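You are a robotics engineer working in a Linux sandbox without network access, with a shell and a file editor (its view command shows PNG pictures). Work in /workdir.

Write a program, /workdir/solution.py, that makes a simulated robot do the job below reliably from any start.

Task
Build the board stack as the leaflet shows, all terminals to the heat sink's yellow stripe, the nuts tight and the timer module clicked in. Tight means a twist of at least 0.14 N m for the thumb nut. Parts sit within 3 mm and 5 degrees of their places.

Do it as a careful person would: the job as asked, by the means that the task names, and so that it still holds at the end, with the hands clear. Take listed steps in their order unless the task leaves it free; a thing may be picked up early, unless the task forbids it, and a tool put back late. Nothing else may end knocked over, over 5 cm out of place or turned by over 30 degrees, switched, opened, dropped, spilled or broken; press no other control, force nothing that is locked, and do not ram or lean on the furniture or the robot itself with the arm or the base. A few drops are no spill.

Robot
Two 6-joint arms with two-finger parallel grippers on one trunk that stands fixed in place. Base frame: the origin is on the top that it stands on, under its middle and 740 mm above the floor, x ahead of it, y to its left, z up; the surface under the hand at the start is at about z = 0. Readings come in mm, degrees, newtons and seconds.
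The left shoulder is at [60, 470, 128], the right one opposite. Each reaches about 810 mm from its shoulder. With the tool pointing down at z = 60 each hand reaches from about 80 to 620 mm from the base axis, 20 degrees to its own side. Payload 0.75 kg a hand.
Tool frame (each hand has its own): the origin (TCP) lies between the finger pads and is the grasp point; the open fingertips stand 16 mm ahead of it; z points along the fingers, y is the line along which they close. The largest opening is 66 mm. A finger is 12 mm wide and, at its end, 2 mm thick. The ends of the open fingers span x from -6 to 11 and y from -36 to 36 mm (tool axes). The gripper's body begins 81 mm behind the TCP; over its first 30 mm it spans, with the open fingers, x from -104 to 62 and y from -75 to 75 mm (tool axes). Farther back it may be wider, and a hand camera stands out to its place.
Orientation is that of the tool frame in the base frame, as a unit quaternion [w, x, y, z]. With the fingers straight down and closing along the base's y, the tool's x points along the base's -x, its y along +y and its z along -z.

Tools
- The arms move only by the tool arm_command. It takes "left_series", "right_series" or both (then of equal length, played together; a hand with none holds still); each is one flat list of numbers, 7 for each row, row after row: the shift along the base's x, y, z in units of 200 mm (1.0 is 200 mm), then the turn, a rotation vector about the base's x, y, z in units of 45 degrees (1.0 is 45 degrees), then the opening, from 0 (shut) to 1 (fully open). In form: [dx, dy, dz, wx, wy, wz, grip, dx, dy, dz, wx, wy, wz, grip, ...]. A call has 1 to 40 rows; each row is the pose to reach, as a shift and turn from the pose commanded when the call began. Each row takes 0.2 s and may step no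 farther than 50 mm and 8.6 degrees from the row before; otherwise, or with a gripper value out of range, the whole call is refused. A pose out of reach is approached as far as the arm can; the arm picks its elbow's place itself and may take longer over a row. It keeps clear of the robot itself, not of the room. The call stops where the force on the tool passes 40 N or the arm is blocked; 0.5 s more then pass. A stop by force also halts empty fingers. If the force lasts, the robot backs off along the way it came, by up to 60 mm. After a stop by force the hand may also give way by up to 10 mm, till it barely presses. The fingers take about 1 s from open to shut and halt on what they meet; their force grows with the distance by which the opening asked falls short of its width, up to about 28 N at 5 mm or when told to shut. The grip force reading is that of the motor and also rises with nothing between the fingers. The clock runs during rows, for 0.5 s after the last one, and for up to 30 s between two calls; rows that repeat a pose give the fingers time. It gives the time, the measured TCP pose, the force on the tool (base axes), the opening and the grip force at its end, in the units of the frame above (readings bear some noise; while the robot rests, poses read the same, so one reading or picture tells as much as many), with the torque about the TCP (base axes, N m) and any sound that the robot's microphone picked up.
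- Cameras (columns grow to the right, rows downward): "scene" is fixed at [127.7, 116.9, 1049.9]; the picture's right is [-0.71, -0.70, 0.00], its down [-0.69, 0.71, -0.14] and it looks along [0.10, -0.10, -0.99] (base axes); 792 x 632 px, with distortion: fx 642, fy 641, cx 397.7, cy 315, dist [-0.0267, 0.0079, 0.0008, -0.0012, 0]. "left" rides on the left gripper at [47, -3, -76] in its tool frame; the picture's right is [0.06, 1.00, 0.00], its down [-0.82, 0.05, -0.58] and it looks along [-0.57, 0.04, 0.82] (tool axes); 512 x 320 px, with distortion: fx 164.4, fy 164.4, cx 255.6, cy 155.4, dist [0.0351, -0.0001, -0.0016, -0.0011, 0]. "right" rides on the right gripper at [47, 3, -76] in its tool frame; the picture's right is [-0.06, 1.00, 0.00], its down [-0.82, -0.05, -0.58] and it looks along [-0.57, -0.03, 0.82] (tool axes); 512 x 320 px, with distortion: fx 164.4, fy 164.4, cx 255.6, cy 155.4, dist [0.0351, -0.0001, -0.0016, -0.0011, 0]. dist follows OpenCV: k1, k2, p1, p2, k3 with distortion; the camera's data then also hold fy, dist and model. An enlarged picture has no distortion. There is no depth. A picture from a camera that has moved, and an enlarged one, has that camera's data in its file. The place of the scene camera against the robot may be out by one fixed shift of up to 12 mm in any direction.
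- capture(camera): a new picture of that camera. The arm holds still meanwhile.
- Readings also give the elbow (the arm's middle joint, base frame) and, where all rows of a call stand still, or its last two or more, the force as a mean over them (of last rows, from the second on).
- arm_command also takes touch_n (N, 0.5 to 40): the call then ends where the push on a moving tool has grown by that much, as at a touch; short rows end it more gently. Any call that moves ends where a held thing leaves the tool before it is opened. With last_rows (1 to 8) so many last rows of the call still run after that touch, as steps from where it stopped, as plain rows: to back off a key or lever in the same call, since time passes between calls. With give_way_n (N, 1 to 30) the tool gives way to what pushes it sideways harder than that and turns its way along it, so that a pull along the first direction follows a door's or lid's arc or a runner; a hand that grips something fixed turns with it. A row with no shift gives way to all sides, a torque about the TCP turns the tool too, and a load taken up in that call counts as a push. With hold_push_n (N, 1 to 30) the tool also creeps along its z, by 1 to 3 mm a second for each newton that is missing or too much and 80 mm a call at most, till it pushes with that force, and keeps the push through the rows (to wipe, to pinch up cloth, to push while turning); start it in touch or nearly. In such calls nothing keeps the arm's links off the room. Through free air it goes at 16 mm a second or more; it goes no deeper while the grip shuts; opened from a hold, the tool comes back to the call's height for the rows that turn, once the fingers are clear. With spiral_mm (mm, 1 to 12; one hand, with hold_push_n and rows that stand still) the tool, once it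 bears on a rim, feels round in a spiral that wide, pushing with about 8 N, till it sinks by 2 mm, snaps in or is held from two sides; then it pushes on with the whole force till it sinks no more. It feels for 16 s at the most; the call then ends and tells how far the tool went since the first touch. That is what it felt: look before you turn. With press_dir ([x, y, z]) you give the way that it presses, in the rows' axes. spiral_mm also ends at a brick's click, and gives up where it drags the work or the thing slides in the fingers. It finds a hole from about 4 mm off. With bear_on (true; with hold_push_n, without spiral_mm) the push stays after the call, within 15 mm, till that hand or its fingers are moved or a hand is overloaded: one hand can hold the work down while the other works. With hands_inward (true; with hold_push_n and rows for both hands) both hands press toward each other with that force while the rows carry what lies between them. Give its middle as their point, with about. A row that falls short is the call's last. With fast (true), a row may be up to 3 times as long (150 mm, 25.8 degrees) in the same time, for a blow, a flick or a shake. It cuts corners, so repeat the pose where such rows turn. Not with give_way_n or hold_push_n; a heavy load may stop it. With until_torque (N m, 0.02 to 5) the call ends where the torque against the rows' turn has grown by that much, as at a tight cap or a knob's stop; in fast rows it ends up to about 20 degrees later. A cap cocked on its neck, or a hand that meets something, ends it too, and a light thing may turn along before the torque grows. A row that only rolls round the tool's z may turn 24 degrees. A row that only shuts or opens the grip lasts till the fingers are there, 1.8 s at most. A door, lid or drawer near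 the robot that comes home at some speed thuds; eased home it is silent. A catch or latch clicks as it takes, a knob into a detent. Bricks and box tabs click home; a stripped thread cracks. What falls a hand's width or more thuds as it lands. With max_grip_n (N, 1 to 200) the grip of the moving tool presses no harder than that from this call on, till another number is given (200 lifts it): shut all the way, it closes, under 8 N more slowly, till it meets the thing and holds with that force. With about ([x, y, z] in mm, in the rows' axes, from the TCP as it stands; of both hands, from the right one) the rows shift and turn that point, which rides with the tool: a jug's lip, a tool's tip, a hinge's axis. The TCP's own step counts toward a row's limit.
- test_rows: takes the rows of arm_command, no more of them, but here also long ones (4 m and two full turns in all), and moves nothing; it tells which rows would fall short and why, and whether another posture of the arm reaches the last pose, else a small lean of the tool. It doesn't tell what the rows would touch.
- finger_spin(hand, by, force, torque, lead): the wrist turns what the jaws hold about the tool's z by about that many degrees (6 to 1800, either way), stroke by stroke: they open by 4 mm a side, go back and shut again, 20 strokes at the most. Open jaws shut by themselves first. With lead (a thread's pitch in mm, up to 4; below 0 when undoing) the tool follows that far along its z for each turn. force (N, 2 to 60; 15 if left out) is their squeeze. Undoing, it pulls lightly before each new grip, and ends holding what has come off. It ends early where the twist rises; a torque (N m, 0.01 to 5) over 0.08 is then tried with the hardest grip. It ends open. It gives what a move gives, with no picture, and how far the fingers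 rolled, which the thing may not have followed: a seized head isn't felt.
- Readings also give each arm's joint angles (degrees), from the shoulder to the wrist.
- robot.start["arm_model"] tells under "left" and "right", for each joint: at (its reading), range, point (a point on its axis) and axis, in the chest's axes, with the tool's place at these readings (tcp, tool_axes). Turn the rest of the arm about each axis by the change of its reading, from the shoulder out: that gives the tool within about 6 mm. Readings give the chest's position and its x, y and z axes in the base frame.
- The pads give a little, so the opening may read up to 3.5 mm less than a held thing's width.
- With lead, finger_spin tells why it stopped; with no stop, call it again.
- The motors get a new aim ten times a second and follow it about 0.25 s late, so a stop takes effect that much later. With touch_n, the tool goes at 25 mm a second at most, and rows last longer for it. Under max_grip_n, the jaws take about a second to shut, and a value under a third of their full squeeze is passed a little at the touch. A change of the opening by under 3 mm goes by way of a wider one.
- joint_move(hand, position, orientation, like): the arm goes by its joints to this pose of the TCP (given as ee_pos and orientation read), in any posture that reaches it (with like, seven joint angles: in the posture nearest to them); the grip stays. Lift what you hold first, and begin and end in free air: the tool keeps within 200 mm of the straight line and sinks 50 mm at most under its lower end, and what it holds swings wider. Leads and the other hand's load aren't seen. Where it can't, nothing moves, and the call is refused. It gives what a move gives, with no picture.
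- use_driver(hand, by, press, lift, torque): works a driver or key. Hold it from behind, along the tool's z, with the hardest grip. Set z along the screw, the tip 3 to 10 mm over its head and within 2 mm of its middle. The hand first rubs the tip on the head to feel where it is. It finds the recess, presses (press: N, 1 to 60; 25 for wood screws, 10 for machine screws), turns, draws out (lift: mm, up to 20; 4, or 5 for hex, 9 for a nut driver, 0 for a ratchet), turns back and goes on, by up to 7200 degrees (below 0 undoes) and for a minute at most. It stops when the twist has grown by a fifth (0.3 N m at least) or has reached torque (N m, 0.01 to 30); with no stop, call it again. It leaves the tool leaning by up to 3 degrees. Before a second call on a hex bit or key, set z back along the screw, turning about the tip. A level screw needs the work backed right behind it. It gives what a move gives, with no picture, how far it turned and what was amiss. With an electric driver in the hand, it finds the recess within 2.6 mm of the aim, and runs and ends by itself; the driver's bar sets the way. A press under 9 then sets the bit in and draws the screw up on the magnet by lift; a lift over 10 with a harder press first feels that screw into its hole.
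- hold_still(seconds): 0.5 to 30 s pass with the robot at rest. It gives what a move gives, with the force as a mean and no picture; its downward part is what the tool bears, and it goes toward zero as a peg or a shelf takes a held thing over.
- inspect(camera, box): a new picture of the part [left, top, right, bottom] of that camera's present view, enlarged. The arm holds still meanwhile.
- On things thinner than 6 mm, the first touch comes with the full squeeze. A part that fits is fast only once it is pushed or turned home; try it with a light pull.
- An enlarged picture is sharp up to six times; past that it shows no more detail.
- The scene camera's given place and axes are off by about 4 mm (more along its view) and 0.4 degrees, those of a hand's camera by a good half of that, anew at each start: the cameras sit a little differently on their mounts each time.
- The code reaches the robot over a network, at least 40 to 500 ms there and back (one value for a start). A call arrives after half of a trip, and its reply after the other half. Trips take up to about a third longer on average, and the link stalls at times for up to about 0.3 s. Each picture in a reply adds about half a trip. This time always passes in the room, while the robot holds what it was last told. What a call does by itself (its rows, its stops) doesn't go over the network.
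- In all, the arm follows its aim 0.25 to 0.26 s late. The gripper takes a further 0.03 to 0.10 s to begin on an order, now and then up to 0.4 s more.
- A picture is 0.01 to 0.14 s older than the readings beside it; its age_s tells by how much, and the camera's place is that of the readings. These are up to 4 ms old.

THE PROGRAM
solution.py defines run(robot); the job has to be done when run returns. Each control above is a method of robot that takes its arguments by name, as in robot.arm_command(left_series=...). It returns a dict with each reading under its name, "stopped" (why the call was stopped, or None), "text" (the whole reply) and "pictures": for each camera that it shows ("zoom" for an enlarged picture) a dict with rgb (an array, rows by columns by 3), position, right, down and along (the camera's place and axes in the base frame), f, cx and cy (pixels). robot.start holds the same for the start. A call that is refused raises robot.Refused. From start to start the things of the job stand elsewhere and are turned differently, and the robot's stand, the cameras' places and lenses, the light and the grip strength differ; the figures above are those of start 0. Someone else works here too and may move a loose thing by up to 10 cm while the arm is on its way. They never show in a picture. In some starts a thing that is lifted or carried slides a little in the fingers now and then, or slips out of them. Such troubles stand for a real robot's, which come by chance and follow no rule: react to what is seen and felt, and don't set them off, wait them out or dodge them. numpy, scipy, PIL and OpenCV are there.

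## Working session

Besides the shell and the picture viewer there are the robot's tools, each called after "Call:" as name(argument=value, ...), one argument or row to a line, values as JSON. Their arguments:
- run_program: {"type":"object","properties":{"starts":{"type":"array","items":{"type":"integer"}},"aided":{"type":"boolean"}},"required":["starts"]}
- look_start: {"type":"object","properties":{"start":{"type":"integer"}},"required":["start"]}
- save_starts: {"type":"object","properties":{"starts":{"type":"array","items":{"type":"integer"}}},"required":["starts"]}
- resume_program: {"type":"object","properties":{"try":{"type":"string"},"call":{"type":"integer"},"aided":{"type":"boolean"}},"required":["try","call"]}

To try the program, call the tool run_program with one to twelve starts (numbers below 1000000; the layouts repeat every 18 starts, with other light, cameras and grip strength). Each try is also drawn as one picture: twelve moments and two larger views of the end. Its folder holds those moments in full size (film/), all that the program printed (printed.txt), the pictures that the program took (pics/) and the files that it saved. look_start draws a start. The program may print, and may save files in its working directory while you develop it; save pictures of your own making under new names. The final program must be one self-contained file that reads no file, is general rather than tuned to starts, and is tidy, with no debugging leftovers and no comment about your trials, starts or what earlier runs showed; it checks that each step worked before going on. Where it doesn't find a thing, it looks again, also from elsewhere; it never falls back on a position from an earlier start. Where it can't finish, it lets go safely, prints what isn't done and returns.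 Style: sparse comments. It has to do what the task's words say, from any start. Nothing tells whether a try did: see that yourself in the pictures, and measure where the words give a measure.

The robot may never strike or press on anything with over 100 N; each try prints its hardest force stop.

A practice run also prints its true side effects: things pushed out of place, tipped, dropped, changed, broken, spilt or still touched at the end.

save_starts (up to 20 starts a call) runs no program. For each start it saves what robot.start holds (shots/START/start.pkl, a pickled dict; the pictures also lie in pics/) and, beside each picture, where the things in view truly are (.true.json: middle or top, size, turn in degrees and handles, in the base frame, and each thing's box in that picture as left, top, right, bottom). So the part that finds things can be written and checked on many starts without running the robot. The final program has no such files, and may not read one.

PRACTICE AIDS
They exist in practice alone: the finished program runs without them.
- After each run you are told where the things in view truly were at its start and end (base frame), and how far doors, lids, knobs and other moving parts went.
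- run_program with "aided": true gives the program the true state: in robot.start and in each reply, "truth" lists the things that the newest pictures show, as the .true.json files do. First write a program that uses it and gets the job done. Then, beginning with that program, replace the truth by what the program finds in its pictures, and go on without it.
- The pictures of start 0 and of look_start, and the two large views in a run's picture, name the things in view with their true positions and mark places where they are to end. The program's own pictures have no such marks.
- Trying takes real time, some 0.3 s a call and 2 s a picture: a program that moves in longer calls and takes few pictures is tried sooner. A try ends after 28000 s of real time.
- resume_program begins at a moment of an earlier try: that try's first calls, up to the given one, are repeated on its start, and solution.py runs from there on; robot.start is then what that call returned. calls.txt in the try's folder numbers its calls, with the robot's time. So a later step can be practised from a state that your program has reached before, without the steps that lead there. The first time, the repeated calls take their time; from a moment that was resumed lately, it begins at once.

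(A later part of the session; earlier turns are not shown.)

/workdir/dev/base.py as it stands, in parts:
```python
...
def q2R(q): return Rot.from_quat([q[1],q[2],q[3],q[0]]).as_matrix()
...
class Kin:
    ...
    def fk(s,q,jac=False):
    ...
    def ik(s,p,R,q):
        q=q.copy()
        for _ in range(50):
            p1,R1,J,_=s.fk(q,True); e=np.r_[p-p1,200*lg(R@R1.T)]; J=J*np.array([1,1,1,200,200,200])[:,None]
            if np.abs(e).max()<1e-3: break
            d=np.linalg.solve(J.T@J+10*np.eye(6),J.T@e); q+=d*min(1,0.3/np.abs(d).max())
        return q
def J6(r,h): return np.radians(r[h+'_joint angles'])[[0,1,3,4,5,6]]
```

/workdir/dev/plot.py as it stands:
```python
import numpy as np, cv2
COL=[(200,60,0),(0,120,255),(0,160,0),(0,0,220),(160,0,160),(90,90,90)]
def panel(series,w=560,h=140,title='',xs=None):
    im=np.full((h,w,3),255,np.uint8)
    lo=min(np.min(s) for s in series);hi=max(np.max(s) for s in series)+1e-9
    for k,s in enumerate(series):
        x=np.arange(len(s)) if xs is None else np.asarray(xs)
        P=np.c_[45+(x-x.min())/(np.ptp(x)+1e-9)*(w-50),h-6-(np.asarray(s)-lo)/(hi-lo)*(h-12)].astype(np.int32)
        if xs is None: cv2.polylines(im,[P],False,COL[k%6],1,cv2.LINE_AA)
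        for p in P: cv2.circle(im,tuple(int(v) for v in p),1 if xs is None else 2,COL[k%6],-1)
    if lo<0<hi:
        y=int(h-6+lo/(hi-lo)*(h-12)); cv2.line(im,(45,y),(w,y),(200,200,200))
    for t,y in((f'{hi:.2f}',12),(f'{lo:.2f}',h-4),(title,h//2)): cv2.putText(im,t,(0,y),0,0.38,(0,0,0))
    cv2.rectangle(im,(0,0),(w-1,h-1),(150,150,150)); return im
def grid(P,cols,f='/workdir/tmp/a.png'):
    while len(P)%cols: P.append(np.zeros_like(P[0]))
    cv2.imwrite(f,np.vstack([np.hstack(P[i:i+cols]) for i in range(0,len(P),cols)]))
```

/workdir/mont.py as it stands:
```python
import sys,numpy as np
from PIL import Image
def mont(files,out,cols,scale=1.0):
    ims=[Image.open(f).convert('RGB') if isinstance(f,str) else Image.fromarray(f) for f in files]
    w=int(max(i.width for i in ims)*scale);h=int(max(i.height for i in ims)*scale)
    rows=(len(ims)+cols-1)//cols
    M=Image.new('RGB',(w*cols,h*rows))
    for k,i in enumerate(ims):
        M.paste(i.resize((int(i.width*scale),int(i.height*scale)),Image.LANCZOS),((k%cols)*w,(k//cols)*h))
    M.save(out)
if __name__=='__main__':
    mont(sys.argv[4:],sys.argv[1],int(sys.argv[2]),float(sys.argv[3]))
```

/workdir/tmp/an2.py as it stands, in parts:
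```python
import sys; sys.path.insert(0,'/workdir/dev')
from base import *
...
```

View /workdir/tmp/a.png

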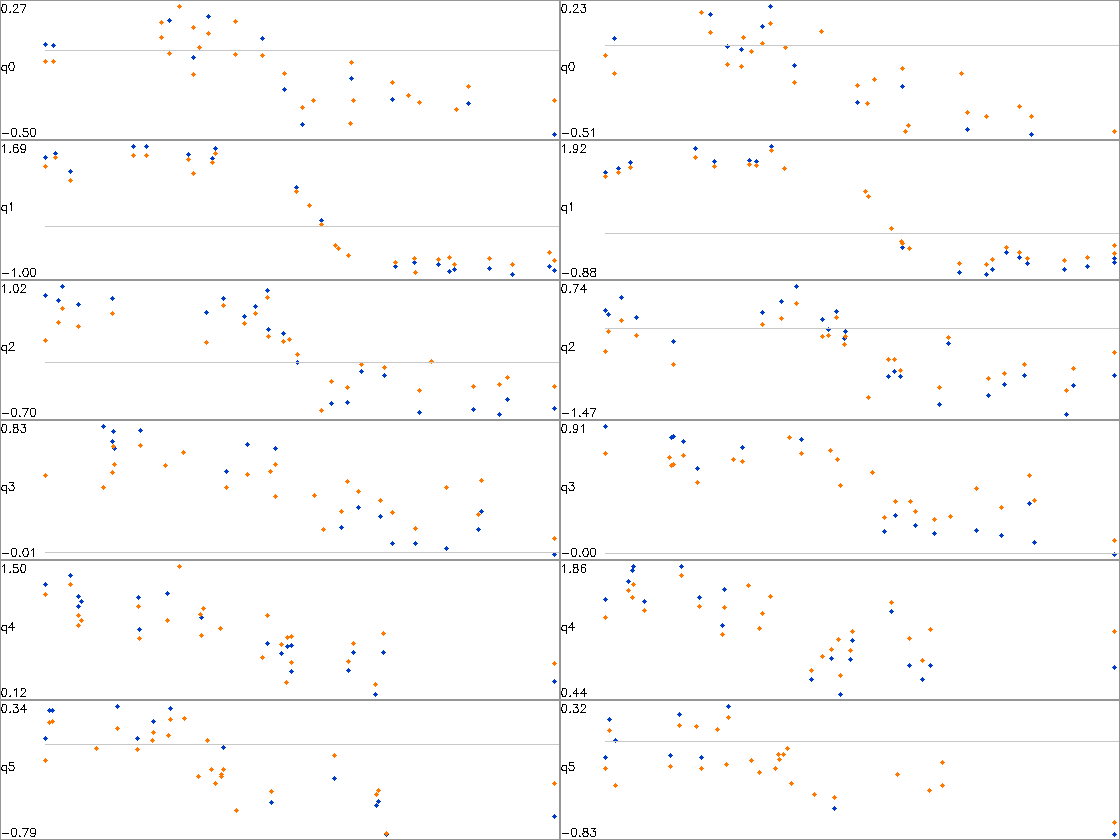

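View /workdir/tmp/b.png

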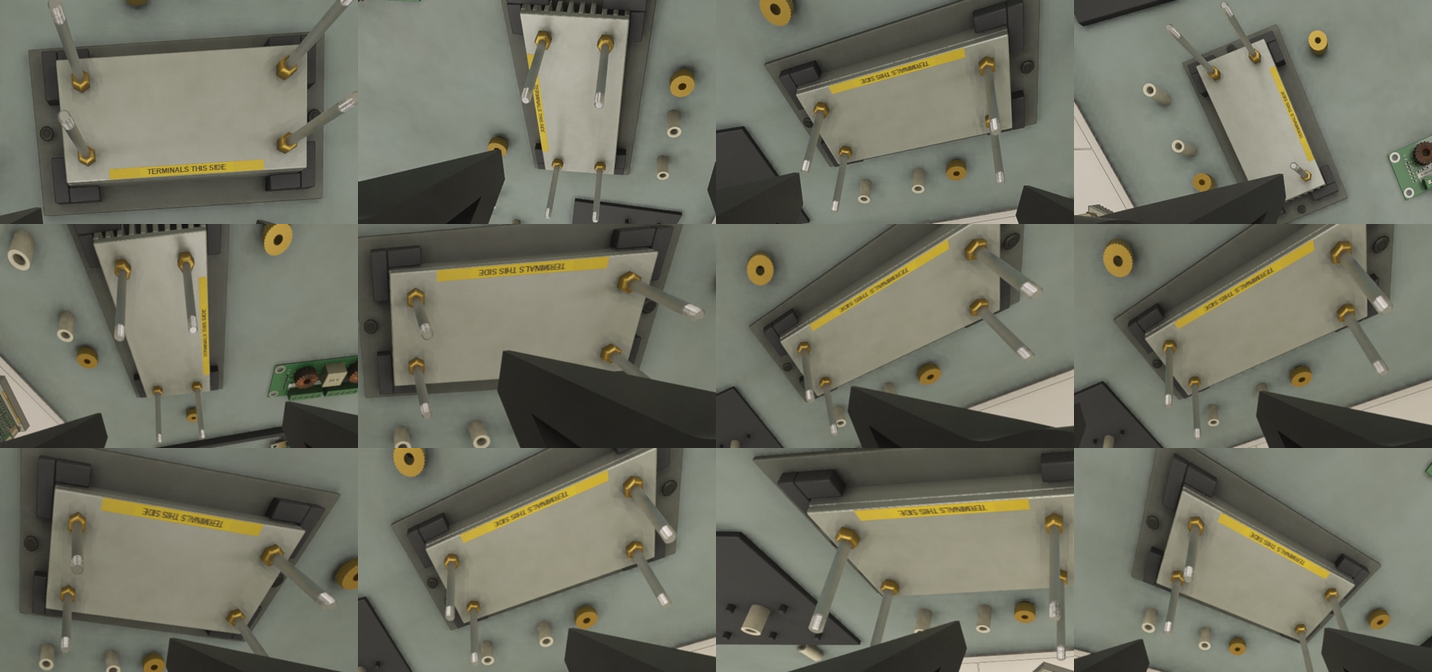

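```bash
cd /workdir; mkdir -p src; cat > src/10_math.py <<'E'
"""Builds the board stack: three boards, eight spacers, four thumb nuts and the timer module.

Lengths are in mm. A pose is a 4x4 matrix. Parts are located by fitting their edges in the
hand cameras' pictures; the same fits calibrate the arms as the job goes on.
"""
import itertools

import cv2
import numpy as np
from scipy.spatial.transform import Rotation

HANDS = ("left", "right")
SIDE = {"left": 1, "right": -1}
OTHER = {"left": "right", "right": "left"}
EX, EY, EZ = np.eye(3)
norm = np.linalg.norm


class Trouble(Exception):
    """A step did not work."""


# ---------------------------------------------------------------- geometry

def unit(v):
    v = np.asarray(v, float)
    return v / (norm(v, axis=-1, keepdims=True) + 1e-12)


def rot(v):
    return cv2.Rodrigues(np.asarray(v, float))[0]


def rotvec(R):
    return Rotation.from_matrix(R).as_rotvec()


def turn(axis, degrees):
    return rot(np.asarray(axis) * np.radians(degrees))


def swing(a, b):
    """The least rotation that takes direction a to direction b."""
    c = np.cross(a, b)
    return rot(unit(c) * np.arctan2(norm(c), np.dot(a, b)))


def angle(a, b):
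    return np.degrees(np.arccos(np.clip(unit(a) @ unit(b), -1, 1)))


def heading(v):
    return np.degrees(np.arctan2(v[1], v[0]))


def wrap(degrees):
    return (degrees + 180) % 360 - 180


def pose(p=(0, 0, 0), R=np.eye(3)):
    T = np.eye(4)
    T[:3, :3], T[:3, 3] = R, p
    return T


def inv(T):
    return pose(-T[:3, :3].T @ T[:3, 3], T[:3, :3].T)


def apply(T, X):
    return np.asarray(X, float) @ T[:3, :3].T + T[:3, 3]


def shifted(T, d):
    return pose(T[:3, 3] + d, T[:3, :3])


def nudged(T, x):
    return pose(T[:3, 3] + x[:3], rot(x[3:]) @ T[:3, :3])


def offset(A, B):
    """The shift and turn x for which nudged(B, x) is A."""
    return np.r_[A[:3, 3] - B[:3, 3], rotvec(A[:3, :3] @ B[:3, :3].T)]


def mean_pose(poses):
    return nudged(poses[0], np.mean([offset(T, poses[0]) for T in poses], 0))


DOWN = np.diag([-1.0, 1.0, -1.0])


E
cat > src/20_shape.py <<'E'
# ---------------------------------------------------------------- shapes

class Shape:
    """Boxes, upright cylinders and flat marks. Edges are sampled with an outward direction
    and a tone: 1 where the inside is brighter, -1 where darker, 0 where unknown."""

    def __init__(self):
        self.boxes, self.cylinders, self.sides, self.edges = [], [], [], []

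    def add_edge(self, X, along, out, tone=0):
        n = len(X)
        self.edges.append(np.c_[X, np.broadcast_to(along, (n, 3)), np.broadcast_to(out, (n, 3)),
                                np.full(n, tone)])

    def line(self, a, b, out, n, tone=0):
        a, b = np.array(a, float), np.array(b, float)
        self.add_edge(a + np.outer((np.arange(n) + 0.5) / n, b - a), unit(b - a), out, tone)

    def rect(self, x, y, z, lx, ly, nx, ny, tone=0, up=0):
        for s in (-1, 1):
            self.line((x - lx / 2, y + s * ly / 2, z), (x + lx / 2, y + s * ly / 2, z), (0, s, up), nx, tone)
            self.line((x + s * lx / 2, y - ly / 2, z), (x + s * lx / 2, y + ly / 2, z), (s, 0, up), ny, tone)

    def ring(self, x, y, z, r, n, tone=0):
        a = (np.arange(n) + 0.5) * 2 * np.pi / n
        out = np.c_[np.cos(a), np.sin(a), 0 * a]
        self.add_edge(out * r + (x, y, z), np.cross(EZ, out), out, tone)

    def box(self, x, y, z0, z1, lx, ly, n=0):
        self.boxes.append(((x - lx / 2, y - ly / 2, z0), (x + lx / 2, y + ly / 2, z1)))
        for sx, sy in itertools.product((-1, 1), repeat=2) if n else ():
            corner = x + sx * lx / 2, y + sy * ly / 2
            self.line((*corner, z0), (*corner, z1), (sx, sy, 0), n)

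    def cylinder(self, x, y, z0, z1, r, n=0):
        self.cylinders.append((x, y, z0, z1, r))
        self.sides += [(x, y, z0 + (z1 - z0) * (i + 0.5) / n, r) for i in range(n)]

    def include(self, other, at):
        x, y, z = at
        self.boxes += [tuple(np.add(b, at)) for b in other.boxes]
        self.cylinders += [tuple(np.add(c, (x, y, z, z, 0))) for c in other.cylinders]
        self.sides += [tuple(np.add(s, (x, y, z, 0))) for s in other.sides]
        self.edges += [e + np.r_[at, np.zeros(7)] for e in other.edges]

    def samples(self, eye):
        """Rows of point, tangent, outward direction and tone, as seen from eye."""
        rows = list(self.edges)
        if self.sides:
            S = np.array(self.sides)
            d = (eye - S[:, :3]) * (1, 1, 0)
            c = np.minimum(S[:, 3] / (norm(d, axis=1) + 1e-9), 1)[:, None]
            for s in (-1, 1):
                out = unit(d) * c + s * np.cross(EZ, unit(d)) * np.sqrt(1 - c * c)
                rows.append(np.c_[S[:, :3] + out * S[:, 3:], np.tile(EZ, (len(S), 1)), out, np.zeros(len(S))])
        return np.vstack(rows)

    def hides(self, X, eye, grow=-0.15):
        """Which of the points the solids hide from eye."""
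        D = eye - X
        D = np.where(np.abs(D) < 1e-6, 1e-6, D)[:, None]
        X = X[:, None]
        hidden = np.zeros(len(X), bool)
        if self.boxes:
            B = np.array(self.boxes)
            a, b = (B[:, 0] - grow - X) / D, (B[:, 1] + grow - X) / D
            near, far = np.minimum(a, b).max(2), np.maximum(a, b).min(2)
            hidden |= (np.maximum(near, 0) < np.minimum(far, 1)).any(1)
        if self.cylinders:
            C = np.array(self.cylinders)
            P = X[..., :2] - C[:, :2]
            dd, pd = (D[..., :2] ** 2).sum(2), (P * D[..., :2]).sum(2)
            root = np.sqrt(np.maximum(pd * pd - dd * ((P * P).sum(2) - (C[:, 4] + grow) ** 2), 0))
            a, b = (C[:, 2] - grow - X[..., 2]) / D[..., 2], (C[:, 3] + grow - X[..., 2]) / D[..., 2]
            near = np.maximum((-pd - root) / dd, np.minimum(a, b))
            far = np.minimum((-pd + root) / dd, np.maximum(a, b))
            hidden |= (np.maximum(near, 0) < np.minimum(far, 1)).any(1)
        return hidden

    def depth(self, X):
        """Distance of the points from the solids; negative inside."""
        X = np.asarray(X, float)[:, None]
        best = np.full(len(X), np.inf)
        if self.boxes:
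            B = np.array(self.boxes)
            d = np.maximum(B[:, 0] - X, X - B[:, 1])
            best = np.minimum(best, (norm(np.maximum(d, 0), axis=2) + np.minimum(d.max(2), 0)).min(1))
        if self.cylinders:
            C = np.array(self.cylinders)
            d = np.stack([norm(X[..., :2] - C[:, :2], axis=2) - C[:, 4],
                          np.maximum(C[:, 2] - X[..., 2], X[..., 2] - C[:, 3])], 2)
            best = np.minimum(best, (norm(np.maximum(d, 0), axis=2) + np.minimum(d.max(2), 0)).min(1))
        return best


E
cat > src/30_view.py <<'E'
# ---------------------------------------------------------------- pictures

def camera_pose(picture):
    R = np.array([picture["right"], picture["down"], picture["along"]]).T
    return pose(picture["position"], Rotation.from_matrix(R).as_matrix())


def pick_pixels(image, uv):
    uv = uv.astype(np.float32)
    return cv2.remap(image, uv[..., 0], uv[..., 1], cv2.INTER_LINEAR, borderMode=cv2.BORDER_REPLICATE)


class View:
    """An undistorted picture, the camera's pose T and the things known to stand in the way."""

    def __init__(self, picture, T, blockers=()):
        self.rgb = np.asarray(picture["rgb"])
        self.f, self.centre = picture["f"], np.array([picture["cx"], picture["cy"]])
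        self.T, self.blockers = T, list(blockers)
        self.size = np.array(self.rgb.shape[1::-1])
        level = np.log(cv2.GaussianBlur(self.rgb.astype(np.float32), (0, 0), 0.8) + 40)
        grey = level.mean(2, keepdims=True)
        self.tones = np.dstack([grey, 1.5 * (level - grey)])

    def project(self, X):
        P = apply(inv(self.T), X)
        return P[..., :2] / np.maximum(P[..., 2:], 1) * self.f + self.centre

    def rays(self, uv):
        xy = (np.asarray(uv, float) - self.centre) / self.f
        return unit(np.concatenate([xy, np.ones_like(xy[..., :1])], -1) @ self.T[:3, :3].T)

    def at_height(self, uv, z):
        d = self.rays(uv)
        return self.T[:3, 3] + d * (z - self.T[2, 3]) / np.minimum(d[..., 2:], -1e-3)

    def scale(self, p):
        """Pixels to the mm at p."""
        return self.f / max(apply(inv(self.T), p)[2], 1)

    def shows(self, X, margin=3):
        X = np.atleast_2d(X)
        uv = self.project(X)
        seen = ((uv > margin) & (uv < self.size - 1 - margin)).all(1)
        for shape, T, grow in self.blockers:
            seen &= ~shape.hides(apply(inv(T), X), apply(inv(T), self.T[:3, 3]), grow)
        return seen

    def outline(self, shape, T):
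        """The visible edge samples: their numbers, points, pixels, outward normals and tones."""
        eye = apply(inv(T), self.T[:3, 3])
        S = shape.samples(eye)
        index = np.flatnonzero(self.shows(apply(T, S[:, :3])))
        index = index[~shape.hides(S[index, :3], eye)]
        S = S[index]
        X = apply(T, S[:, :3])
        uv = self.project(X)
        normal = unit(self.project(X + 0.01 * S[:, 3:6] @ T[:3, :3].T) - uv)[:, ::-1] * (1, -1)
        out = self.project(X + 0.01 * S[:, 6:9] @ T[:3, :3].T) - uv
        normal *= np.where((normal * out).sum(1) < 0, -1, 1)[:, None]
        return index, X, uv, normal, S[:, 9]

    def contrast(self, uv, normal, tone, half=1.0):
        """Strength of an edge across the normals at the pixels uv[sample, candidate]."""
        n = half * normal[:, None]
        step = pick_pixels(self.tones, uv - n) - pick_pixels(self.tones, uv + n)
        return norm(step, axis=2) * (step[..., 0] * tone[:, None] >= 0)

    def find_edges(self, uv, normal, tone, reach):
        """For each sample, how far along its normal the likeliest edge lies, and its strength."""
        s = np.arange(-np.ceil(reach) - 1, np.ceil(reach) + 1.1, 0.5)
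        g = self.contrast(uv[:, None] + s[:, None] * normal[:, None], normal, tone)
        peak = (g[:, 1:-1] >= g[:, :-2]) & (g[:, 1:-1] > g[:, 2:]) & (g[:, 1:-1] > 0.025)
        score = peak * g[:, 1:-1] / (g[:, 1:-1] + 0.1) * np.exp(-0.7 * (s[1:-1] / reach) ** 2)
        i, k = np.arange(len(uv)), score.argmax(1) + 1
        a, b, c = g[i, k - 1], g[i, k], g[i, k + 1]
        fine = np.clip(0.25 * (a - c) / np.minimum(a - 2 * b + c, -1e-9), -0.25, 0.25)
        return s[k] + fine, b * peak[i, k - 1]

    def slide(self, shape, T, reach):
        """T shifted across the view, by up to reach mm, to where the outline matches best."""
        _, X, uv, normal, tone = self.outline(shape, T)
        if len(X) < 8:
            return T
        scale = self.f / apply(inv(self.T), X)[:, 2]
        step = max(1.5 / np.median(scale), reach / 16)
        g = np.arange(-reach, reach + step / 2, step)
        moves = np.stack(np.meshgrid(g, g), -1).reshape(-1, 2)
        at = uv[:, None] + scale[:, None, None] * moves
        half = max(1.0, 0.7 * step * np.median(scale))
        across = self.contrast(at, normal, tone, half)
        along = self.contrast(at, normal[:, ::-1] * (1, -1), 0 * tone, half)
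        g = np.maximum(across - along, 0)
        score = (g / (g + 0.1)).mean(0) * (1 - 0.08 * (moves ** 2).sum(1) / reach ** 2)
        return shifted(T, self.T[:3, :2] @ moves[score.argmax()])


class Fit:
    """A shape's pose fitted to its edges in some views.

    spread is how far the pose may lie from the guess: three shifts (mm) and three turns
    (degrees), along the given axes. share is the part of the outline that found an edge."""

    def __init__(self, views, shape, guess, spread, reach=2.0, start=None, axes=np.eye(3)):
        self.T = guess if start is None else start
        weight = np.kron(np.eye(2), axes.T) / np.r_[spread[:3], np.radians(spread[3:])][:, None]
        prior = weight.T @ weight
        self.info, self.share, self.count = prior, 0.0, 0
        for fraction in (1, 0.7, 0.5, 0.3, 0.2, 0.1, 0, 0):
            rows = [r for r in (self.match(v, shape, reach * fraction) for v in views) if r]
            if not rows:
                return
            J, miss, strength, window = (np.concatenate(c) for c in zip(*rows))
            pull, x = offset(guess, self.T), np.zeros(6)
            for _ in range(4):
                left = miss - J @ x
                w = strength / (strength + 0.08) / (1 + (left / (0.3 * window)) ** 2) ** 2 / (0.45 * window) ** 2
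                self.info = J.T @ (w[:, None] * J) + prior
                x = np.linalg.solve(self.info, J.T @ (w * miss) + prior @ pull)
            self.T = nudged(self.T, x)
        good = (strength > 0.035) & (np.abs(miss - J @ x) < 0.45 * window)
        self.count, self.share = int(good.sum()), float(good.mean())

    def match(self, view, shape, reach):
        _, X, uv, normal, tone = view.outline(shape, self.T)
        if len(X) < 6:
            return None
        P = apply(inv(view.T), X)
        window = max(2.2, max(reach, 0.3) * view.f / np.median(P[:, 2]))
        miss, strength = view.find_edges(uv, normal, tone, window)
        g = np.c_[normal, -(normal * P[:, :2]).sum(1) / P[:, 2]] * view.f / P[:, 2:] @ view.T[:3, :3].T
        return np.c_[g, np.cross(X - self.T[:3, 3], g)], miss, strength, np.full(len(X), window)

    def error(self, p):
        """The likely error (mm) of the place of the point p, which rides with the shape."""
        J = np.c_[np.eye(3), np.cross(np.eye(3), p - self.T[:3, 3]).T]
        return float(np.sqrt(np.trace(J @ np.linalg.solve(self.info, J.T))))


E
cat > dev/tools.py <<'E'
import sys,glob,pickle,os
sys.path[:0]=['/workdir','/workdir/dev']
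for _f in sorted(glob.glob('/workdir/src/[0-8]*.py')): exec(compile(open(_f).read(),_f,'exec'))
from mont import mont
from plot import panel,grid
np.set_printoptions(precision=2,suppress=True,linewidth=200)
def draw(view,items,up=1,text=''):
    im=cv2.resize(view.rgb,None,fx=up,fy=up,interpolation=cv2.INTER_CUBIC)
    for shape,T in items:
        _,X,uv,n,t=view.outline(shape,T)
        if not len(X): continue
        m,s=view.find_edges(uv,n,t,2.5)
        for p,mm,ss in zip(uv,m,s):
            cv2.circle(im,tuple(int(v) for v in np.round(((p+.5)*up-.5)*16)),16,(0,255,0) if ss>0.035 and abs(mm)<1 else (255,0,0),-1,cv2.LINE_AA,4)
    cv2.putText(im,text,(3,16),0,0.55,(255,255,0),1,cv2.LINE_AA)
    return im
def bundle(views,Ts,build,par,free,iters=5,reach=(6,4,3,2.5,2.5)):
    """fit shape dims and one pose per view (or per group of views)"""
    par=dict(par);Ts=list(Ts)
    for it in range(iters):
        sh=build(par); shd=[build({**par,k:par[k]+0.01}) for k in free]
        n=len(free); A=np.eye(n)*0.01;b=np.zeros(n);back=[];res=[]
        for v,T in zip(views,Ts):
            idx,X,uv,nr,t=v.outline(sh,T); w0=reach[min(it,len(reach)-1)]
            m,s=v.find_edges(uv,nr,t,w0); P=apply(inv(v.T),X)
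            g=np.c_[nr,-(nr*P[:,:2]).sum(1)/P[:,2]]*v.f/P[:,2:]@v.T[:3,:3].T
            J=np.c_[g,np.cross(X-T[:3,3],g)]; eye=apply(inv(T),v.T[:3,3])
            D=np.array([((apply(T,d.samples(eye)[idx,:3])-X)*g).sum(1)/0.01 for d in shd]).T
            w=s/(s+.08)/(1+(m/(0.45*w0))**2)**2
            H=np.linalg.inv(J.T@(w[:,None]*J)+1e-3*np.eye(6)); C=J.T@(w[:,None]*D); e=J.T@(w*m)
            A+=D.T@(w[:,None]*D)-C.T@H@C; b+=D.T@(w*m)-C.T@H@e; back.append((H,C,e)); res.append(m[s>0.035])
        d=np.linalg.solve(A,b)
        for k,x in zip(free,d): par[k]+=x
        Ts=[nudged(T,H@(e-C@d)) for T,(H,C,e) in zip(Ts,back)]
    sd=np.sqrt(np.diag(np.linalg.inv(A)))
    print('median px',round(np.median(np.abs(np.concatenate(res))),3),', '.join(f'{k}={par[k]:.2f}({s:.2f})' for k,s in zip(free,sd)))
    return par,Ts
E
cat > tmp/hs.py <<'E'
import sys; sys.path.insert(0,'/workdir/dev')
from tools import *
def build(p):
    s=Shape()
    s.box(0,0,0,p['zp'],p['pl'],p['pw']); s.rect(0,0,p['zp'],p['pl'],p['pw'],24,14)
    s.box(0,0,p['zp'],p['zt'],p['l'],p['w']); s.rect(0,0,p['zt'],p['l'],p['w'],24,12,1)
    s.rect(0,p['sy'],p['zt'],p['sl'],p['sw'],16,3)
    for a in(-1,1):
        for b in(-1,1):
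            x,y=a*p['px'],b*p['py']
            s.cylinder(x,y,p['zt'],p['zt']+6,5.3)
            s.cylinder(x,y,p['zt']+6,p['zs']-3,p['r'],12)
    return s
par=dict(zp=4,pl=200,pw=108,zt=22,l=153.5,w=73,sy=-31,sl=100,sw=7,px=63,py=22,zs=88,r=2.5)
def stripe(v):
    c=v.rgb.astype(float)+5; m=((c[...,2]/c[...,1]<0.55)&(c[...,1]/c[...,0]>0.8)&(c[...,0]>90)).astype(np.uint8)
    m=cv2.morphologyEx(m,cv2.MORPH_CLOSE,np.ones((5,5)))
    for cn in cv2.findContours(m,0,1)[0]:
        X=v.at_height(cn[:,0],22)[:,:2].astype(np.float32); c,(w,h),a=cv2.minAreaRect(X)
        if w<h: w,h,a=h,w,a+90
        if w>75 and h<15: return np.r_[c,0],a
V=[];TS=[];info=[]
for d in('005_start2','005_start20'):
    L=pickle.load(open(f'/workdir/runs/{d}/log.pkl','rb'))
    for i,e in enumerate(L):
        if e[0]!='inspect': continue
        pic=e[2]['pictures']['zoom']; v=View(pic,camera_pose(pic)); st=stripe(v)
        if st is None: continue
        a=st[1]; a=a if abs(wrap(a+90))<90 else a+180
        R=turn(EZ,a); T=pose(st[0]+R@[0,31,0],R); sh=build(par)
        f=max((Fit([v],sh,T,[15]*3+[5]*3,r,start=v.slide(sh,shifted(T,unit(T[:3,3]-v.T[:3,3])*dz),6)) for r in(3,6) for dz in(-20,-10,0,10)),key=lambda f:f.share)
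        V.append(v);TS.append(f.T);info.append((d,i,e[1]['camera'],f.share))
free=['zp','pl','pw','l','w','sy','sl','sw','py','r']
for k in range(3):
    ok=[i for i in range(len(V)) if info[i][3]>np.median([x[3] for x in info])*0.9]
    par,_=bundle([V[i] for i in ok],[TS[i] for i in ok],build,par,free); sh=build(par)
    for i,v in enumerate(V):
        f=max((Fit([v],sh,TS[i],[15]*3+[5]*3,r) for r in(1,3,6,10)),key=lambda f:f.share); TS[i]=f.T; info[i]=(*info[i][:3],f.share,f.info)
print(np.array([x[3] for x in info]))
pickle.dump((V,TS,info,par),open('/workdir/tmp/hs.pkl','wb')) if 0 else pickle.dump(([v.T for v in V],TS,info,par),open('/workdir/tmp/hs.pkl','wb'))
mont([draw(V[i],[(sh,TS[i])]) for i in range(0,len(V),len(V)//6)][:6],'/workdir/tmp/a.png',3)
E
time python3 tmp/hs.py
```

```text
median px 0.227 zp=1.03(0.06), pl=200.21(0.09), pw=110.14(0.05), l=155.59(0.06), w=73.48(0.03), sy=-33.32(0.02), sl=99.51(0.07), sw=6.54(0.03), py=21.95(0.01), r=2.81(0.01)
median px 0.219 zp=0.49(0.05), pl=200.65(0.08), pw=110.67(0.04), l=155.71(0.05), w=73.52(0.03), sy=-33.33(0.02), sl=99.64(0.06), sw=6.52(0.02), py=21.98(0.01), r=2.81(0.01)
median px 0.218 zp=0.42(0.05), pl=200.69(0.07), pw=110.70(0.04), l=155.71(0.05), w=73.52(0.03), sy=-33.34(0.02), sl=99.64(0.06), sw=6.52(0.02), py=21.98(0.01), r=2.81(0.01)
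[0.89 0.95 0.83 0.81 0.81 0.98 0.92 0.97 0.92 0.98 0.96 0.93 0.95 0.94 0.97 0.94 0.94 0.96 0.96 0.92 0.85 0.91 0.92 0.93 0.96 0.85 0.92 0.93 0.93 0.96 0.91 0.93 0.94 0.88 0.88 0.9  0.87 0.96 0.96
 0.96 0.94 0.91 0.8  0.88 0.95 0.92 0.9  0.92 0.93 0.95 0.79 0.85 0.87 0.8  0.97 0.94 0.98 0.89 0.96 0.88 0.93 0.96 0.93 0.96 0.94 0.98 0.94 0.94 0.96 0.98 0.92 0.85 0.96 0.77 0.92 0.93 0.9  0.96
 0.89 0.94 0.89 0.89 0.9  0.89 0.88 0.96 0.94 0.95 0.93 0.89 0.81 0.85 0.97 0.88 0.85 0.9 ]
real	0m46.899s
user	0m46.766s
sys	0m0.508s
```

View /workdir/tmp/a.png

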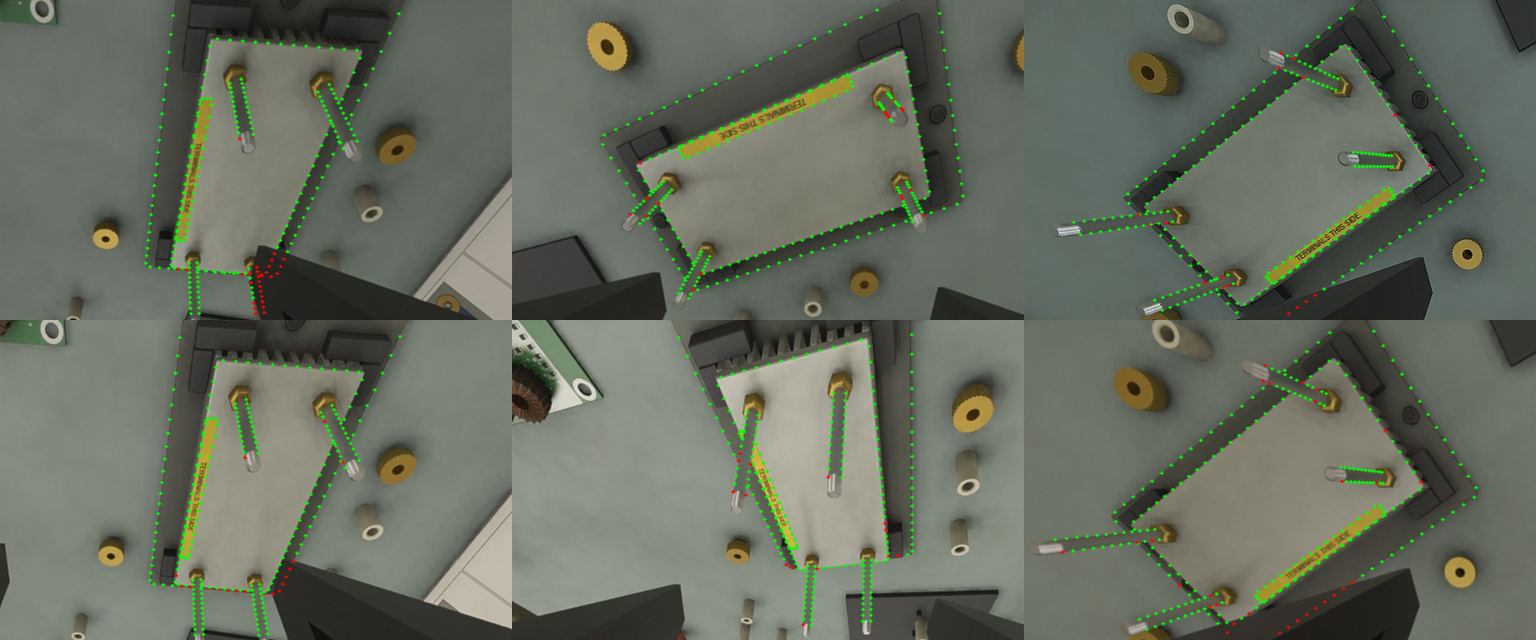

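```bash
cd /workdir; cat > tmp/kin.py <<'E'
import sys; sys.path.insert(0,'/workdir/dev')
from tools import *
from base import Kin,J6,q2R
from scipy.optimize import least_squares
VT,TS,info,par=pickle.load(open('/workdir/tmp/hs.pkl','rb'))
PP=[]
for d in('005_start2','005_start20'):
  L=pickle.load(open(f'/workdir/runs/{d}/log.pkl','rb'))
  for h in HANDS:
    K=Kin(L[0][2],h); D=[]
    for C,T,inf in zip(VT,TS,info):
        if inf[0]!=d or inf[2]!=h: continue
        i=inf[1]; r=L[i-1][2]; q=J6(r,h); pr=[e for e in L[:i-1] if e[0]=='arm_command'][-1][2]
        # direction of last motion
        p0,R0=np.array(pr[h+'_ee_pos']),q2R(pr[h+'_orientation']); p1,R1=K.fk(q)
        qq=K.ik(p1+0.15*(p0-p1),rot(0.15*rotvec(R0@R1.T))@R1,q)
        _,_,J,P=K.fk(q,True); A=J[3:].T
        ms=[(1,(P[1]+P[2])/2,0.8),(2,(P[2]+P[4])/2,0.75),(4,P[5],0.25),(5,p1-R1[:,2]*100,0.5)]
        g=np.array([sum(m*9.81e-3*np.cross(c-P[j],-EZ)@A[j] for k,c,m in ms if k>=j) for j in range(6)])
        D.append((q,C,T,np.sign(q-qq),g,np.linalg.cholesky(np.linalg.inv(np.linalg.inv(inf[4])+np.diag([.1]*3+[.001]*3)**2)).T,pose(r[h+'_ee_pos'],q2R(r[h+'_orientation']))))
    def res(x,mode,raw=False):
        out=[]
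        for q,C,T,s,g,W,E in D:
            dq=x[:6]+(x[16:22]*g if mode>0 else 0)+(x[22:28]*s if mode in(2,4) else 0)+(x[28:34]*np.tanh(g/0.05) if mode>2 else 0)
            Ct=pose(*K.fk(q+np.radians(dq)))@inv(pose(*K.fk(q)))@C@pose(x[6:9],rot(np.radians(x[9:12])))
            H=pose([x[12],x[13],x[14]],turn(EZ,x[15])); Cm=H@inv(T)@C
            tcp=inv(C)@E
            e=offset(Cm@tcp,Ct@tcp)
            out.append(np.r_[e[:3],np.degrees(e[3:]),np.degrees(np.linalg.solve(K.fk(q,True)[2],e))] if raw else np.r_[e[:3],np.degrees(e[3:])*3])
        return np.array(out) if raw else np.r_[np.ravel(out),x[:6]*0.2,x[6:9]*.3,x[9:12]*3,x[16:]*0.1,x[0]*2]
    print(d,h,len(D))
    for mode in range(5):
        x0=np.zeros(34);x0[12:16]=351,-8,0,-88
        x=least_squares(res,x0,args=(mode,),loss='soft_l1').x; R=res(x,mode,True)
        print(mode,'sd',R.std(0))
        if mode in(0,4): print('  off',x[:6],'mount',x[6:12],'H',x[12:16]); 
    print('  grav',x[16:22],'dir',x[22:28],'sg',x[28:])
    x=least_squares(res,x0,args=(0,),loss='soft_l1').x; R=res(x,0,True)
    PP.append([panel([R[:,6+j]],w=330,h=120,xs=[a[0][j] for a in D],title=f'q{j}') for j in range(6)])
grid([p for a in zip(*PP) for p in a],4)
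E
time python3 tmp/kin.py
```

```text
005_start2 left 24
0 sd [0.5  0.37 0.85 0.12 0.2  0.04 0.12 0.2  0.44 0.2  0.38 0.21]
  off [-0.   -0.25 -0.43  1.17 -0.11  0.34] mount [ 3.01 -1.36 -1.7  -0.13  0.15  0.08] H [357.04 -12.16   5.09 -90.1 ]
1 sd [0.48 0.32 0.79 0.12 0.2  0.05 0.11 0.22 0.46 0.18 0.39 0.2 ]
2 sd [0.46 0.3  0.74 0.12 0.2  0.05 0.1  0.21 0.44 0.18 0.38 0.2 ]
3 sd [0.47 0.34 0.79 0.11 0.2  0.05 0.11 0.22 0.46 0.18 0.39 0.2 ]
4 sd [0.46 0.32 0.74 0.11 0.21 0.05 0.1  0.21 0.44 0.18 0.37 0.2 ]
  off [-0.   -0.05 -0.66  1.19 -0.02  0.3 ] mount [ 3.03 -1.55 -1.5  -0.11  0.17  0.09] H [357.39 -12.79   4.58 -90.12]
  grav [-0.    0.02  0.81  0.01 -1.2  -0.05] dir [ 0.02 -0.01  0.05 -0.01  0.06 -0.01] sg [-0.   -0.2  -2.7  -0.08  0.06 -0.95]
005_start2 right 24
0 sd [0.57 0.38 0.71 0.13 0.23 0.06 0.14 0.22 0.45 0.25 0.34 0.21]
  off [-0.   -0.48  0.03  1.54  1.78  1.33] mount [-0.97 -1.07 -2.93 -0.14 -0.05 -0.01] H [348.1   -7.84   2.98 -89.89]
1 sd [0.58 0.37 0.7  0.12 0.22 0.06 0.14 0.23 0.46 0.24 0.34 0.21]
2 sd [0.57 0.36 0.66 0.12 0.23 0.06 0.14 0.22 0.44 0.24 0.34 0.21]
3 sd [0.58 0.37 0.7  0.12 0.22 0.06 0.14 0.23 0.46 0.24 0.34 0.21]
4 sd [0.58 0.36 0.66 0.12 0.22 0.06 0.14 0.22 0.44 0.24 0.34 0.21]
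  off [-0.   -0.05 -0.07  1.5   1.71  1.32] mount [-0.89 -1.65 -2.14 -0.19 -0.02  0.01] H [348.41  -7.3    1.39 -89.87]
  grav [ 0.   -0.02  0.1   0.24  0.18  0.  ] dir [ 0.   -0.02 -0.06  0.01 -0.03  0.01] sg [-0.   -0.21 -0.29  0.02  0.03  0.02]
005_start20 left 24
0 sd [0.59 0.35 0.82 0.13 0.22 0.05 0.13 0.22 0.48 0.22 0.39 0.22]
  off [-0.   -0.17 -0.48  1.18 -0.1   0.46] mount [-3.27  0.34 -3.9  -0.24 -0.    0.02] H [357.68 -11.28   4.19 -90.16]
1 sd [0.57 0.33 0.76 0.13 0.22 0.06 0.13 0.22 0.47 0.21 0.38 0.22]
2 sd [0.57 0.32 0.77 0.12 0.21 0.06 0.13 0.22 0.45 0.21 0.37 0.22]
3 sd [0.54 0.35 0.76 0.11 0.22 0.06 0.13 0.22 0.47 0.22 0.38 0.22]
4 sd [0.55 0.34 0.77 0.11 0.22 0.06 0.13 0.22 0.45 0.21 0.36 0.22]
  off [-0.   -0.05 -0.73  1.21 -0.05  0.44] mount [-3.3   0.21 -3.74 -0.22  0.01  0.03] H [357.94 -11.81   3.66 -90.16]
  grav [ 0.    0.04  0.92  0.13 -1.29 -0.04] dir [ 0.01 -0.01  0.05  0.02  0.07 -0.01] sg [ 0.   -0.2  -3.   -0.08  0.07 -0.81]
005_start20 right 24
0 sd [0.58 0.49 0.82 0.14 0.23 0.08 0.15 0.25 0.52 0.24 0.4  0.23]
  off [ 0.   -0.53  0.03  1.55  1.81  1.23] mount [ 1.41  0.96 -0.74 -0.03  0.09  0.05] H [348.3   -6.38   3.67 -89.87]
1 sd [0.59 0.45 0.81 0.14 0.23 0.08 0.15 0.24 0.49 0.24 0.38 0.23]
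2 sd [0.57 0.4  0.79 0.14 0.23 0.08 0.15 0.23 0.47 0.25 0.37 0.23]
3 sd [0.6  0.45 0.81 0.14 0.23 0.07 0.15 0.24 0.49 0.24 0.37 0.23]
4 sd [0.57 0.4  0.79 0.14 0.23 0.08 0.15 0.23 0.47 0.25 0.37 0.23]
  off [-0.   -0.01 -0.09  1.54  1.72  1.16] mount [ 1.54  0.53 -0.16 -0.07  0.11  0.07] H [348.76  -5.29   1.98 -89.79]
  grav [ 0.   -0.03  0.09  0.17  0.02 -0.01] dir [-0.   -0.04 -0.07 -0.01 -0.06  0.  ] sg [ 0.   -0.06 -0.35 -0.02  0.04 -0.27]
real	1m19.391s
user	1m19.360s
sys	0m0.124s
```

View /workdir/tmp/a.png

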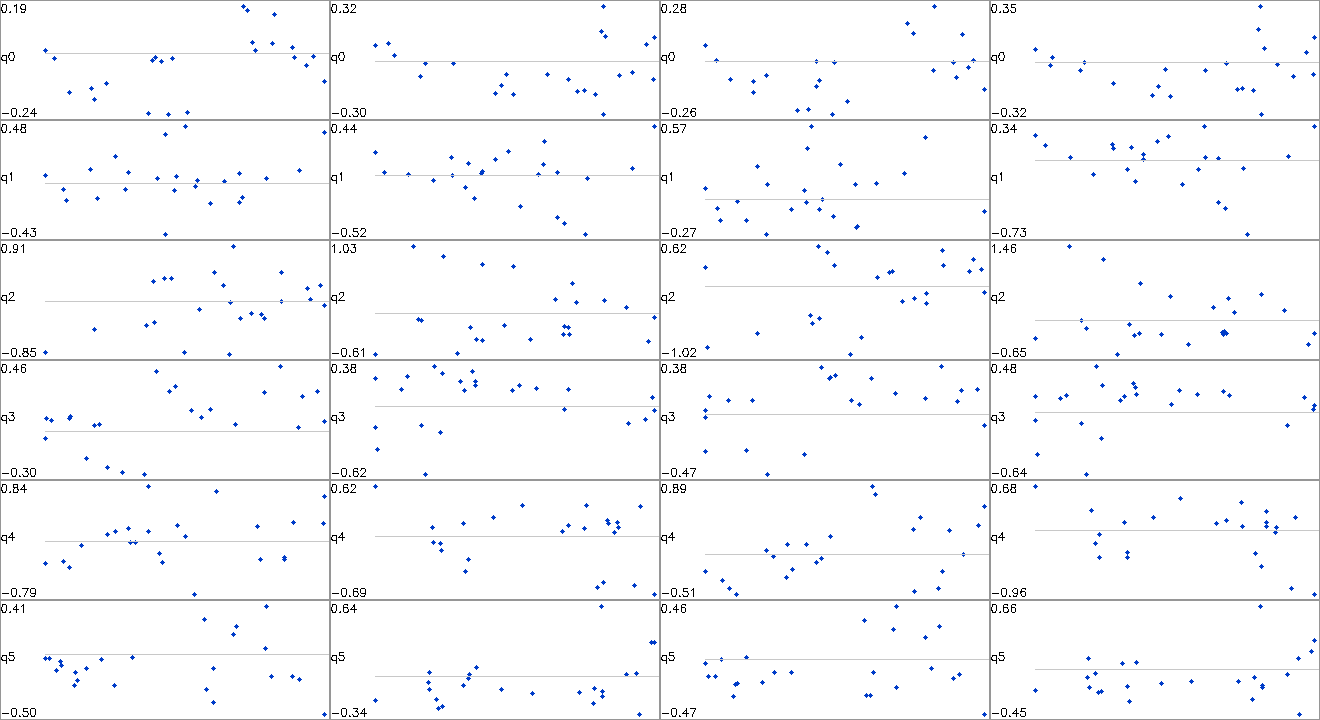

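```bash
cd /workdir; cat > src/40_kin.py <<'E'
# ---------------------------------------------------------------- arms

class Chain:
    """An arm's kinematics. Its angles: azimuth, shoulder, elbow, forearm roll, wrist, tool roll."""

    def __init__(self, start, hand):
        model, moving = start["arm_model"][hand], [0, 1, 3, 4, 5, 6]
        chest = pose(start["chest position"], np.array(start["chest axes"]).T)
        point = apply(chest, model["point"])[moving]
        axis = np.array(model["axis"])[moving] @ chest[:3, :3].T
        tool = chest @ pose(model["tcp"], Rotation.from_matrix(np.array(model["tool_axes"]).T).as_matrix())
        self.shoulder = point[1]
        self.length = norm([point[2] - point[1], point[4] - point[2], tool[:3, 3] - point[4]], axis=1)
        q = self.angles(tool)
        side = np.cross(EZ, point[4] - point[1])
        sign = np.sign((axis * [EZ, side, side, point[4] - point[2], side, tool[:3, 2]]).sum(1))
        room = np.radians(np.array(model["range"]) - np.array(model["at"])[:, None])[moving]
        self.limits = np.sort(q[:, None] + sign[:, None] * room)

    def angles(self, T):
        a, b, c = self.length
        w = T[:3, 3] - c * T[:3, 2] - self.shoulder
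        elbow = np.arccos(np.clip((w @ w - a * a - b * b) / (2 * a * b), -1, 1))
        azimuth = np.arctan2(w[1], w[0])
        lift = np.arctan2(norm(w[:2]), w[2]) - np.arctan2(b * np.sin(elbow), a + b * np.cos(elbow))
        W = (rot(EZ * azimuth) @ rot(EY * (lift + elbow))).T @ T[:3, :3]
        return np.array([azimuth, lift, elbow, np.arctan2(W[1, 2], W[0, 2]),
                         np.arccos(np.clip(W[2, 2], -1, 1)), np.arctan2(W[2, 1], -W[2, 0])])

    def links(self, q):
        """The elbow, the wrist and the tool's pose."""
        base = rot(EZ * q[0])
        elbow = self.shoulder + (base @ rot(EY * q[1]))[:, 2] * self.length[0]
        R = base @ rot(EY * (q[1] + q[2]))
        wrist = elbow + R[:, 2] * self.length[1]
        R = R @ rot(EZ * q[3]) @ rot(EY * q[4]) @ rot(EZ * q[5])
        return elbow, wrist, pose(wrist + R[:, 2] * self.length[2], R)

    def tool(self, q):
        return self.links(q)[2]


E
cat src/10_math.py src/40_kin.py > solution.py; cat >> solution.py <<'E'
import pickle
np.set_printoptions(precision=2,suppress=True,linewidth=200)
BAND=np.radians([0.22,1.2,0.6,0.25,0.35,0.3])
class A:
    def __init__(s,robot,h,log):
        s.r=robot;s.h=h;s.k=Chain(robot.start,h);s.last=robot.start;s.aim=s.read();s.log=log;s.g=1
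    def read(s):
        q=s.last[s.h+'_orientation'];return pose(s.last[s.h+'_ee_pos'],Rotation.from_quat([*q[1:],q[0]]).as_matrix())
    def send(s,Ts,tag=''):
        rows=[np.r_[offset(T,s.aim)/([200]*3+[np.pi/4]*3),s.g] for T in Ts]
        s.last=s.r.arm_command(**{s.h+'_series':[float(x) for x in np.ravel(rows)]}); s.aim=Ts[-1]
        if s.last['stopped']: print(s.last['stopped'])
        s.log.append(('move',s.h,tag,Ts,s.last))
    def go(s,T,tag='',lead=0):
        a,b=s.k.angles(s.aim),s.k.angles(T)
        if lead:
            b=b+BAND*np.clip((b-s.k.angles(s.read()))/np.radians(0.06),-1,1)*lead
        for n in range(1,40):
            Ts=[s.aim]+[s.k.tool(a+(b-a)*i/n) for i in range(1,n+1)]
            d=np.array([offset(x,y) for x,y in zip(Ts[1:],Ts)])
            if norm(d[:,:3],axis=1).max()<40 and norm(d[:,3:],axis=1).max()<0.14: break
        Ts=Ts[1:]
        if n>20: s.send(Ts[:15]);Ts=Ts[15:]
        s.send(Ts,tag)
    def look(s,X,r,tag):
        C=s.read()@pose([47,-3*SIDE[s.h],-76],Rotation.from_matrix(np.array([[.06*SIDE[s.h],1,0],[-.82,.05*SIDE[s.h],-.58],[-.57,.04*SIDE[s.h],.82]]).T).as_matrix())
        P=apply(inv(C),X);u=P[:2]/P[2]*168+[256,155];w=r/P[2]*168
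        box=[max(0,u[0]-w*1.6),max(0,u[1]-w),min(512,u[0]+w*1.6),min(320,u[1]+w)]
        s.log.append(('pic',s.h,tag,s.r.inspect(camera=s.h,box=[int(b) for b in box]),s.last))
def run(robot):
    log=[('start',robot.start)];L=A(robot,'left',log);R=A(robot,'right',log);rng=np.random.default_rng(1)
    print(np.degrees(L.k.limits.T),np.degrees(R.k.limits.T),L.k.length,np.degrees(L.k.angles(L.read())))
    for i in range(24):
        T=pose([300,100,100]+rng.uniform(-30,30,3)*[1,1,0.2]+[0,40,20],turn(EZ,rng.uniform(-90,0))@turn(EY,rng.uniform(-25,0))@DOWN)
        L.go(shifted(T,rng.uniform(-30,30,3)*[1,1,0]+[0,0,25])); E=[]
        m=i%3
        if m==0:
            L.go(T,'a',1);E.append(offset(L.read(),T)[:3]); q=L.k.angles(T);bias=0
            for k in range(3):
                bias=bias+0.6*(q-L.k.angles(L.read()))
                d=q-L.k.angles(L.read()); L.send([L.k.tool(q+bias+BAND*np.clip(d/np.radians(0.06),-1,1))],'a');E.append(offset(L.read(),T)[:3])
        else:
            G=T
            for k in range(4):
                if k==0: L.go(G)
                q=L.k.angles(G); sg=np.array([1,1,-1,1,1,1])
                amp=np.linspace(2.0,0.6,8)*(-1)**np.arange(8) if m==1 else np.repeat(np.linspace(1.4,0.6,6)*(-1)**np.arange(6),2)
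                L.send([L.k.tool(q+BAND*sg*a) for a in amp]+[G],'d');e=offset(L.read(),T);E.append(e[:3]);G=nudged(G,-e)
        p0=L.read(); L.send([shifted(L.aim,[0,0,-4*k]) for k in range(1,6)],'down')
        print(m,*E,'down',offset(L.read(),p0)[:3])
    th=robot.start['truth']
    def views(a,X,r,tag,n,dist):
        k=0
        for _ in range(500):
            Rm=turn(EZ,rng.uniform(-180,180))@turn(EY,rng.uniform(-35,25))@DOWN
            T=pose(X-Rm@(np.array([47,0,-76])+dist*unit([-.2,0,1])),Rm); q=a.k.angles(T)
            if q[2]<0.6 or q[2]>2.7 or abs(q[3])>1.2 or not .3<q[4]<2.05 or abs(q[5])>2.8 or abs(q[5]-a.k.angles(a.aim)[5])>2.5 or T[2,3]<70 or q[1]>a.k.limits[1,1]-.1: continue
            pts=apply(T,[[-120,0,-110],[60,75,-90],[60,-75,-90],[0,0,-230]])
            if pts[:,0].max()>520 or norm(pts[:,:2],axis=1).min()<110 or pts[:,2].min()<105: continue
            a.go(T);a.look(X,r,tag);k+=1
            if k==n: break
        a.go(shifted(a.aim,[0,0,max(0,150-a.aim[2,3])]))
    for t,c in zip(th[:3],('tan','green','blue')): views(L,np.array(t['centre']),72,c,7,175)
    views(L,np.array(th[2]['centre']),25,'socket',3,160)
    for j,r,tag in((5,20,'spacer'),(8,20,'lying'),(13,20,'nut'),(15,24,'timer')): views(R,np.array(th[j]['centre']),r,tag,4,160)
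    # gripper portraits
    L.go(pose([260,160,190],turn(EZ,-90)@turn(EY,-60)@DOWN))
    R.g=0.4
    for yaw in(0,90):
        R.go(pose([260,-90,150],turn(EZ,yaw)@DOWN));L.last=R.last
        L.look([260,-90,230],130,'grip');L.look([260,-90,175],55,'grip')
    pickle.dump(log,open('log.pkl','wb'))
E
```

```text
(no output)
```

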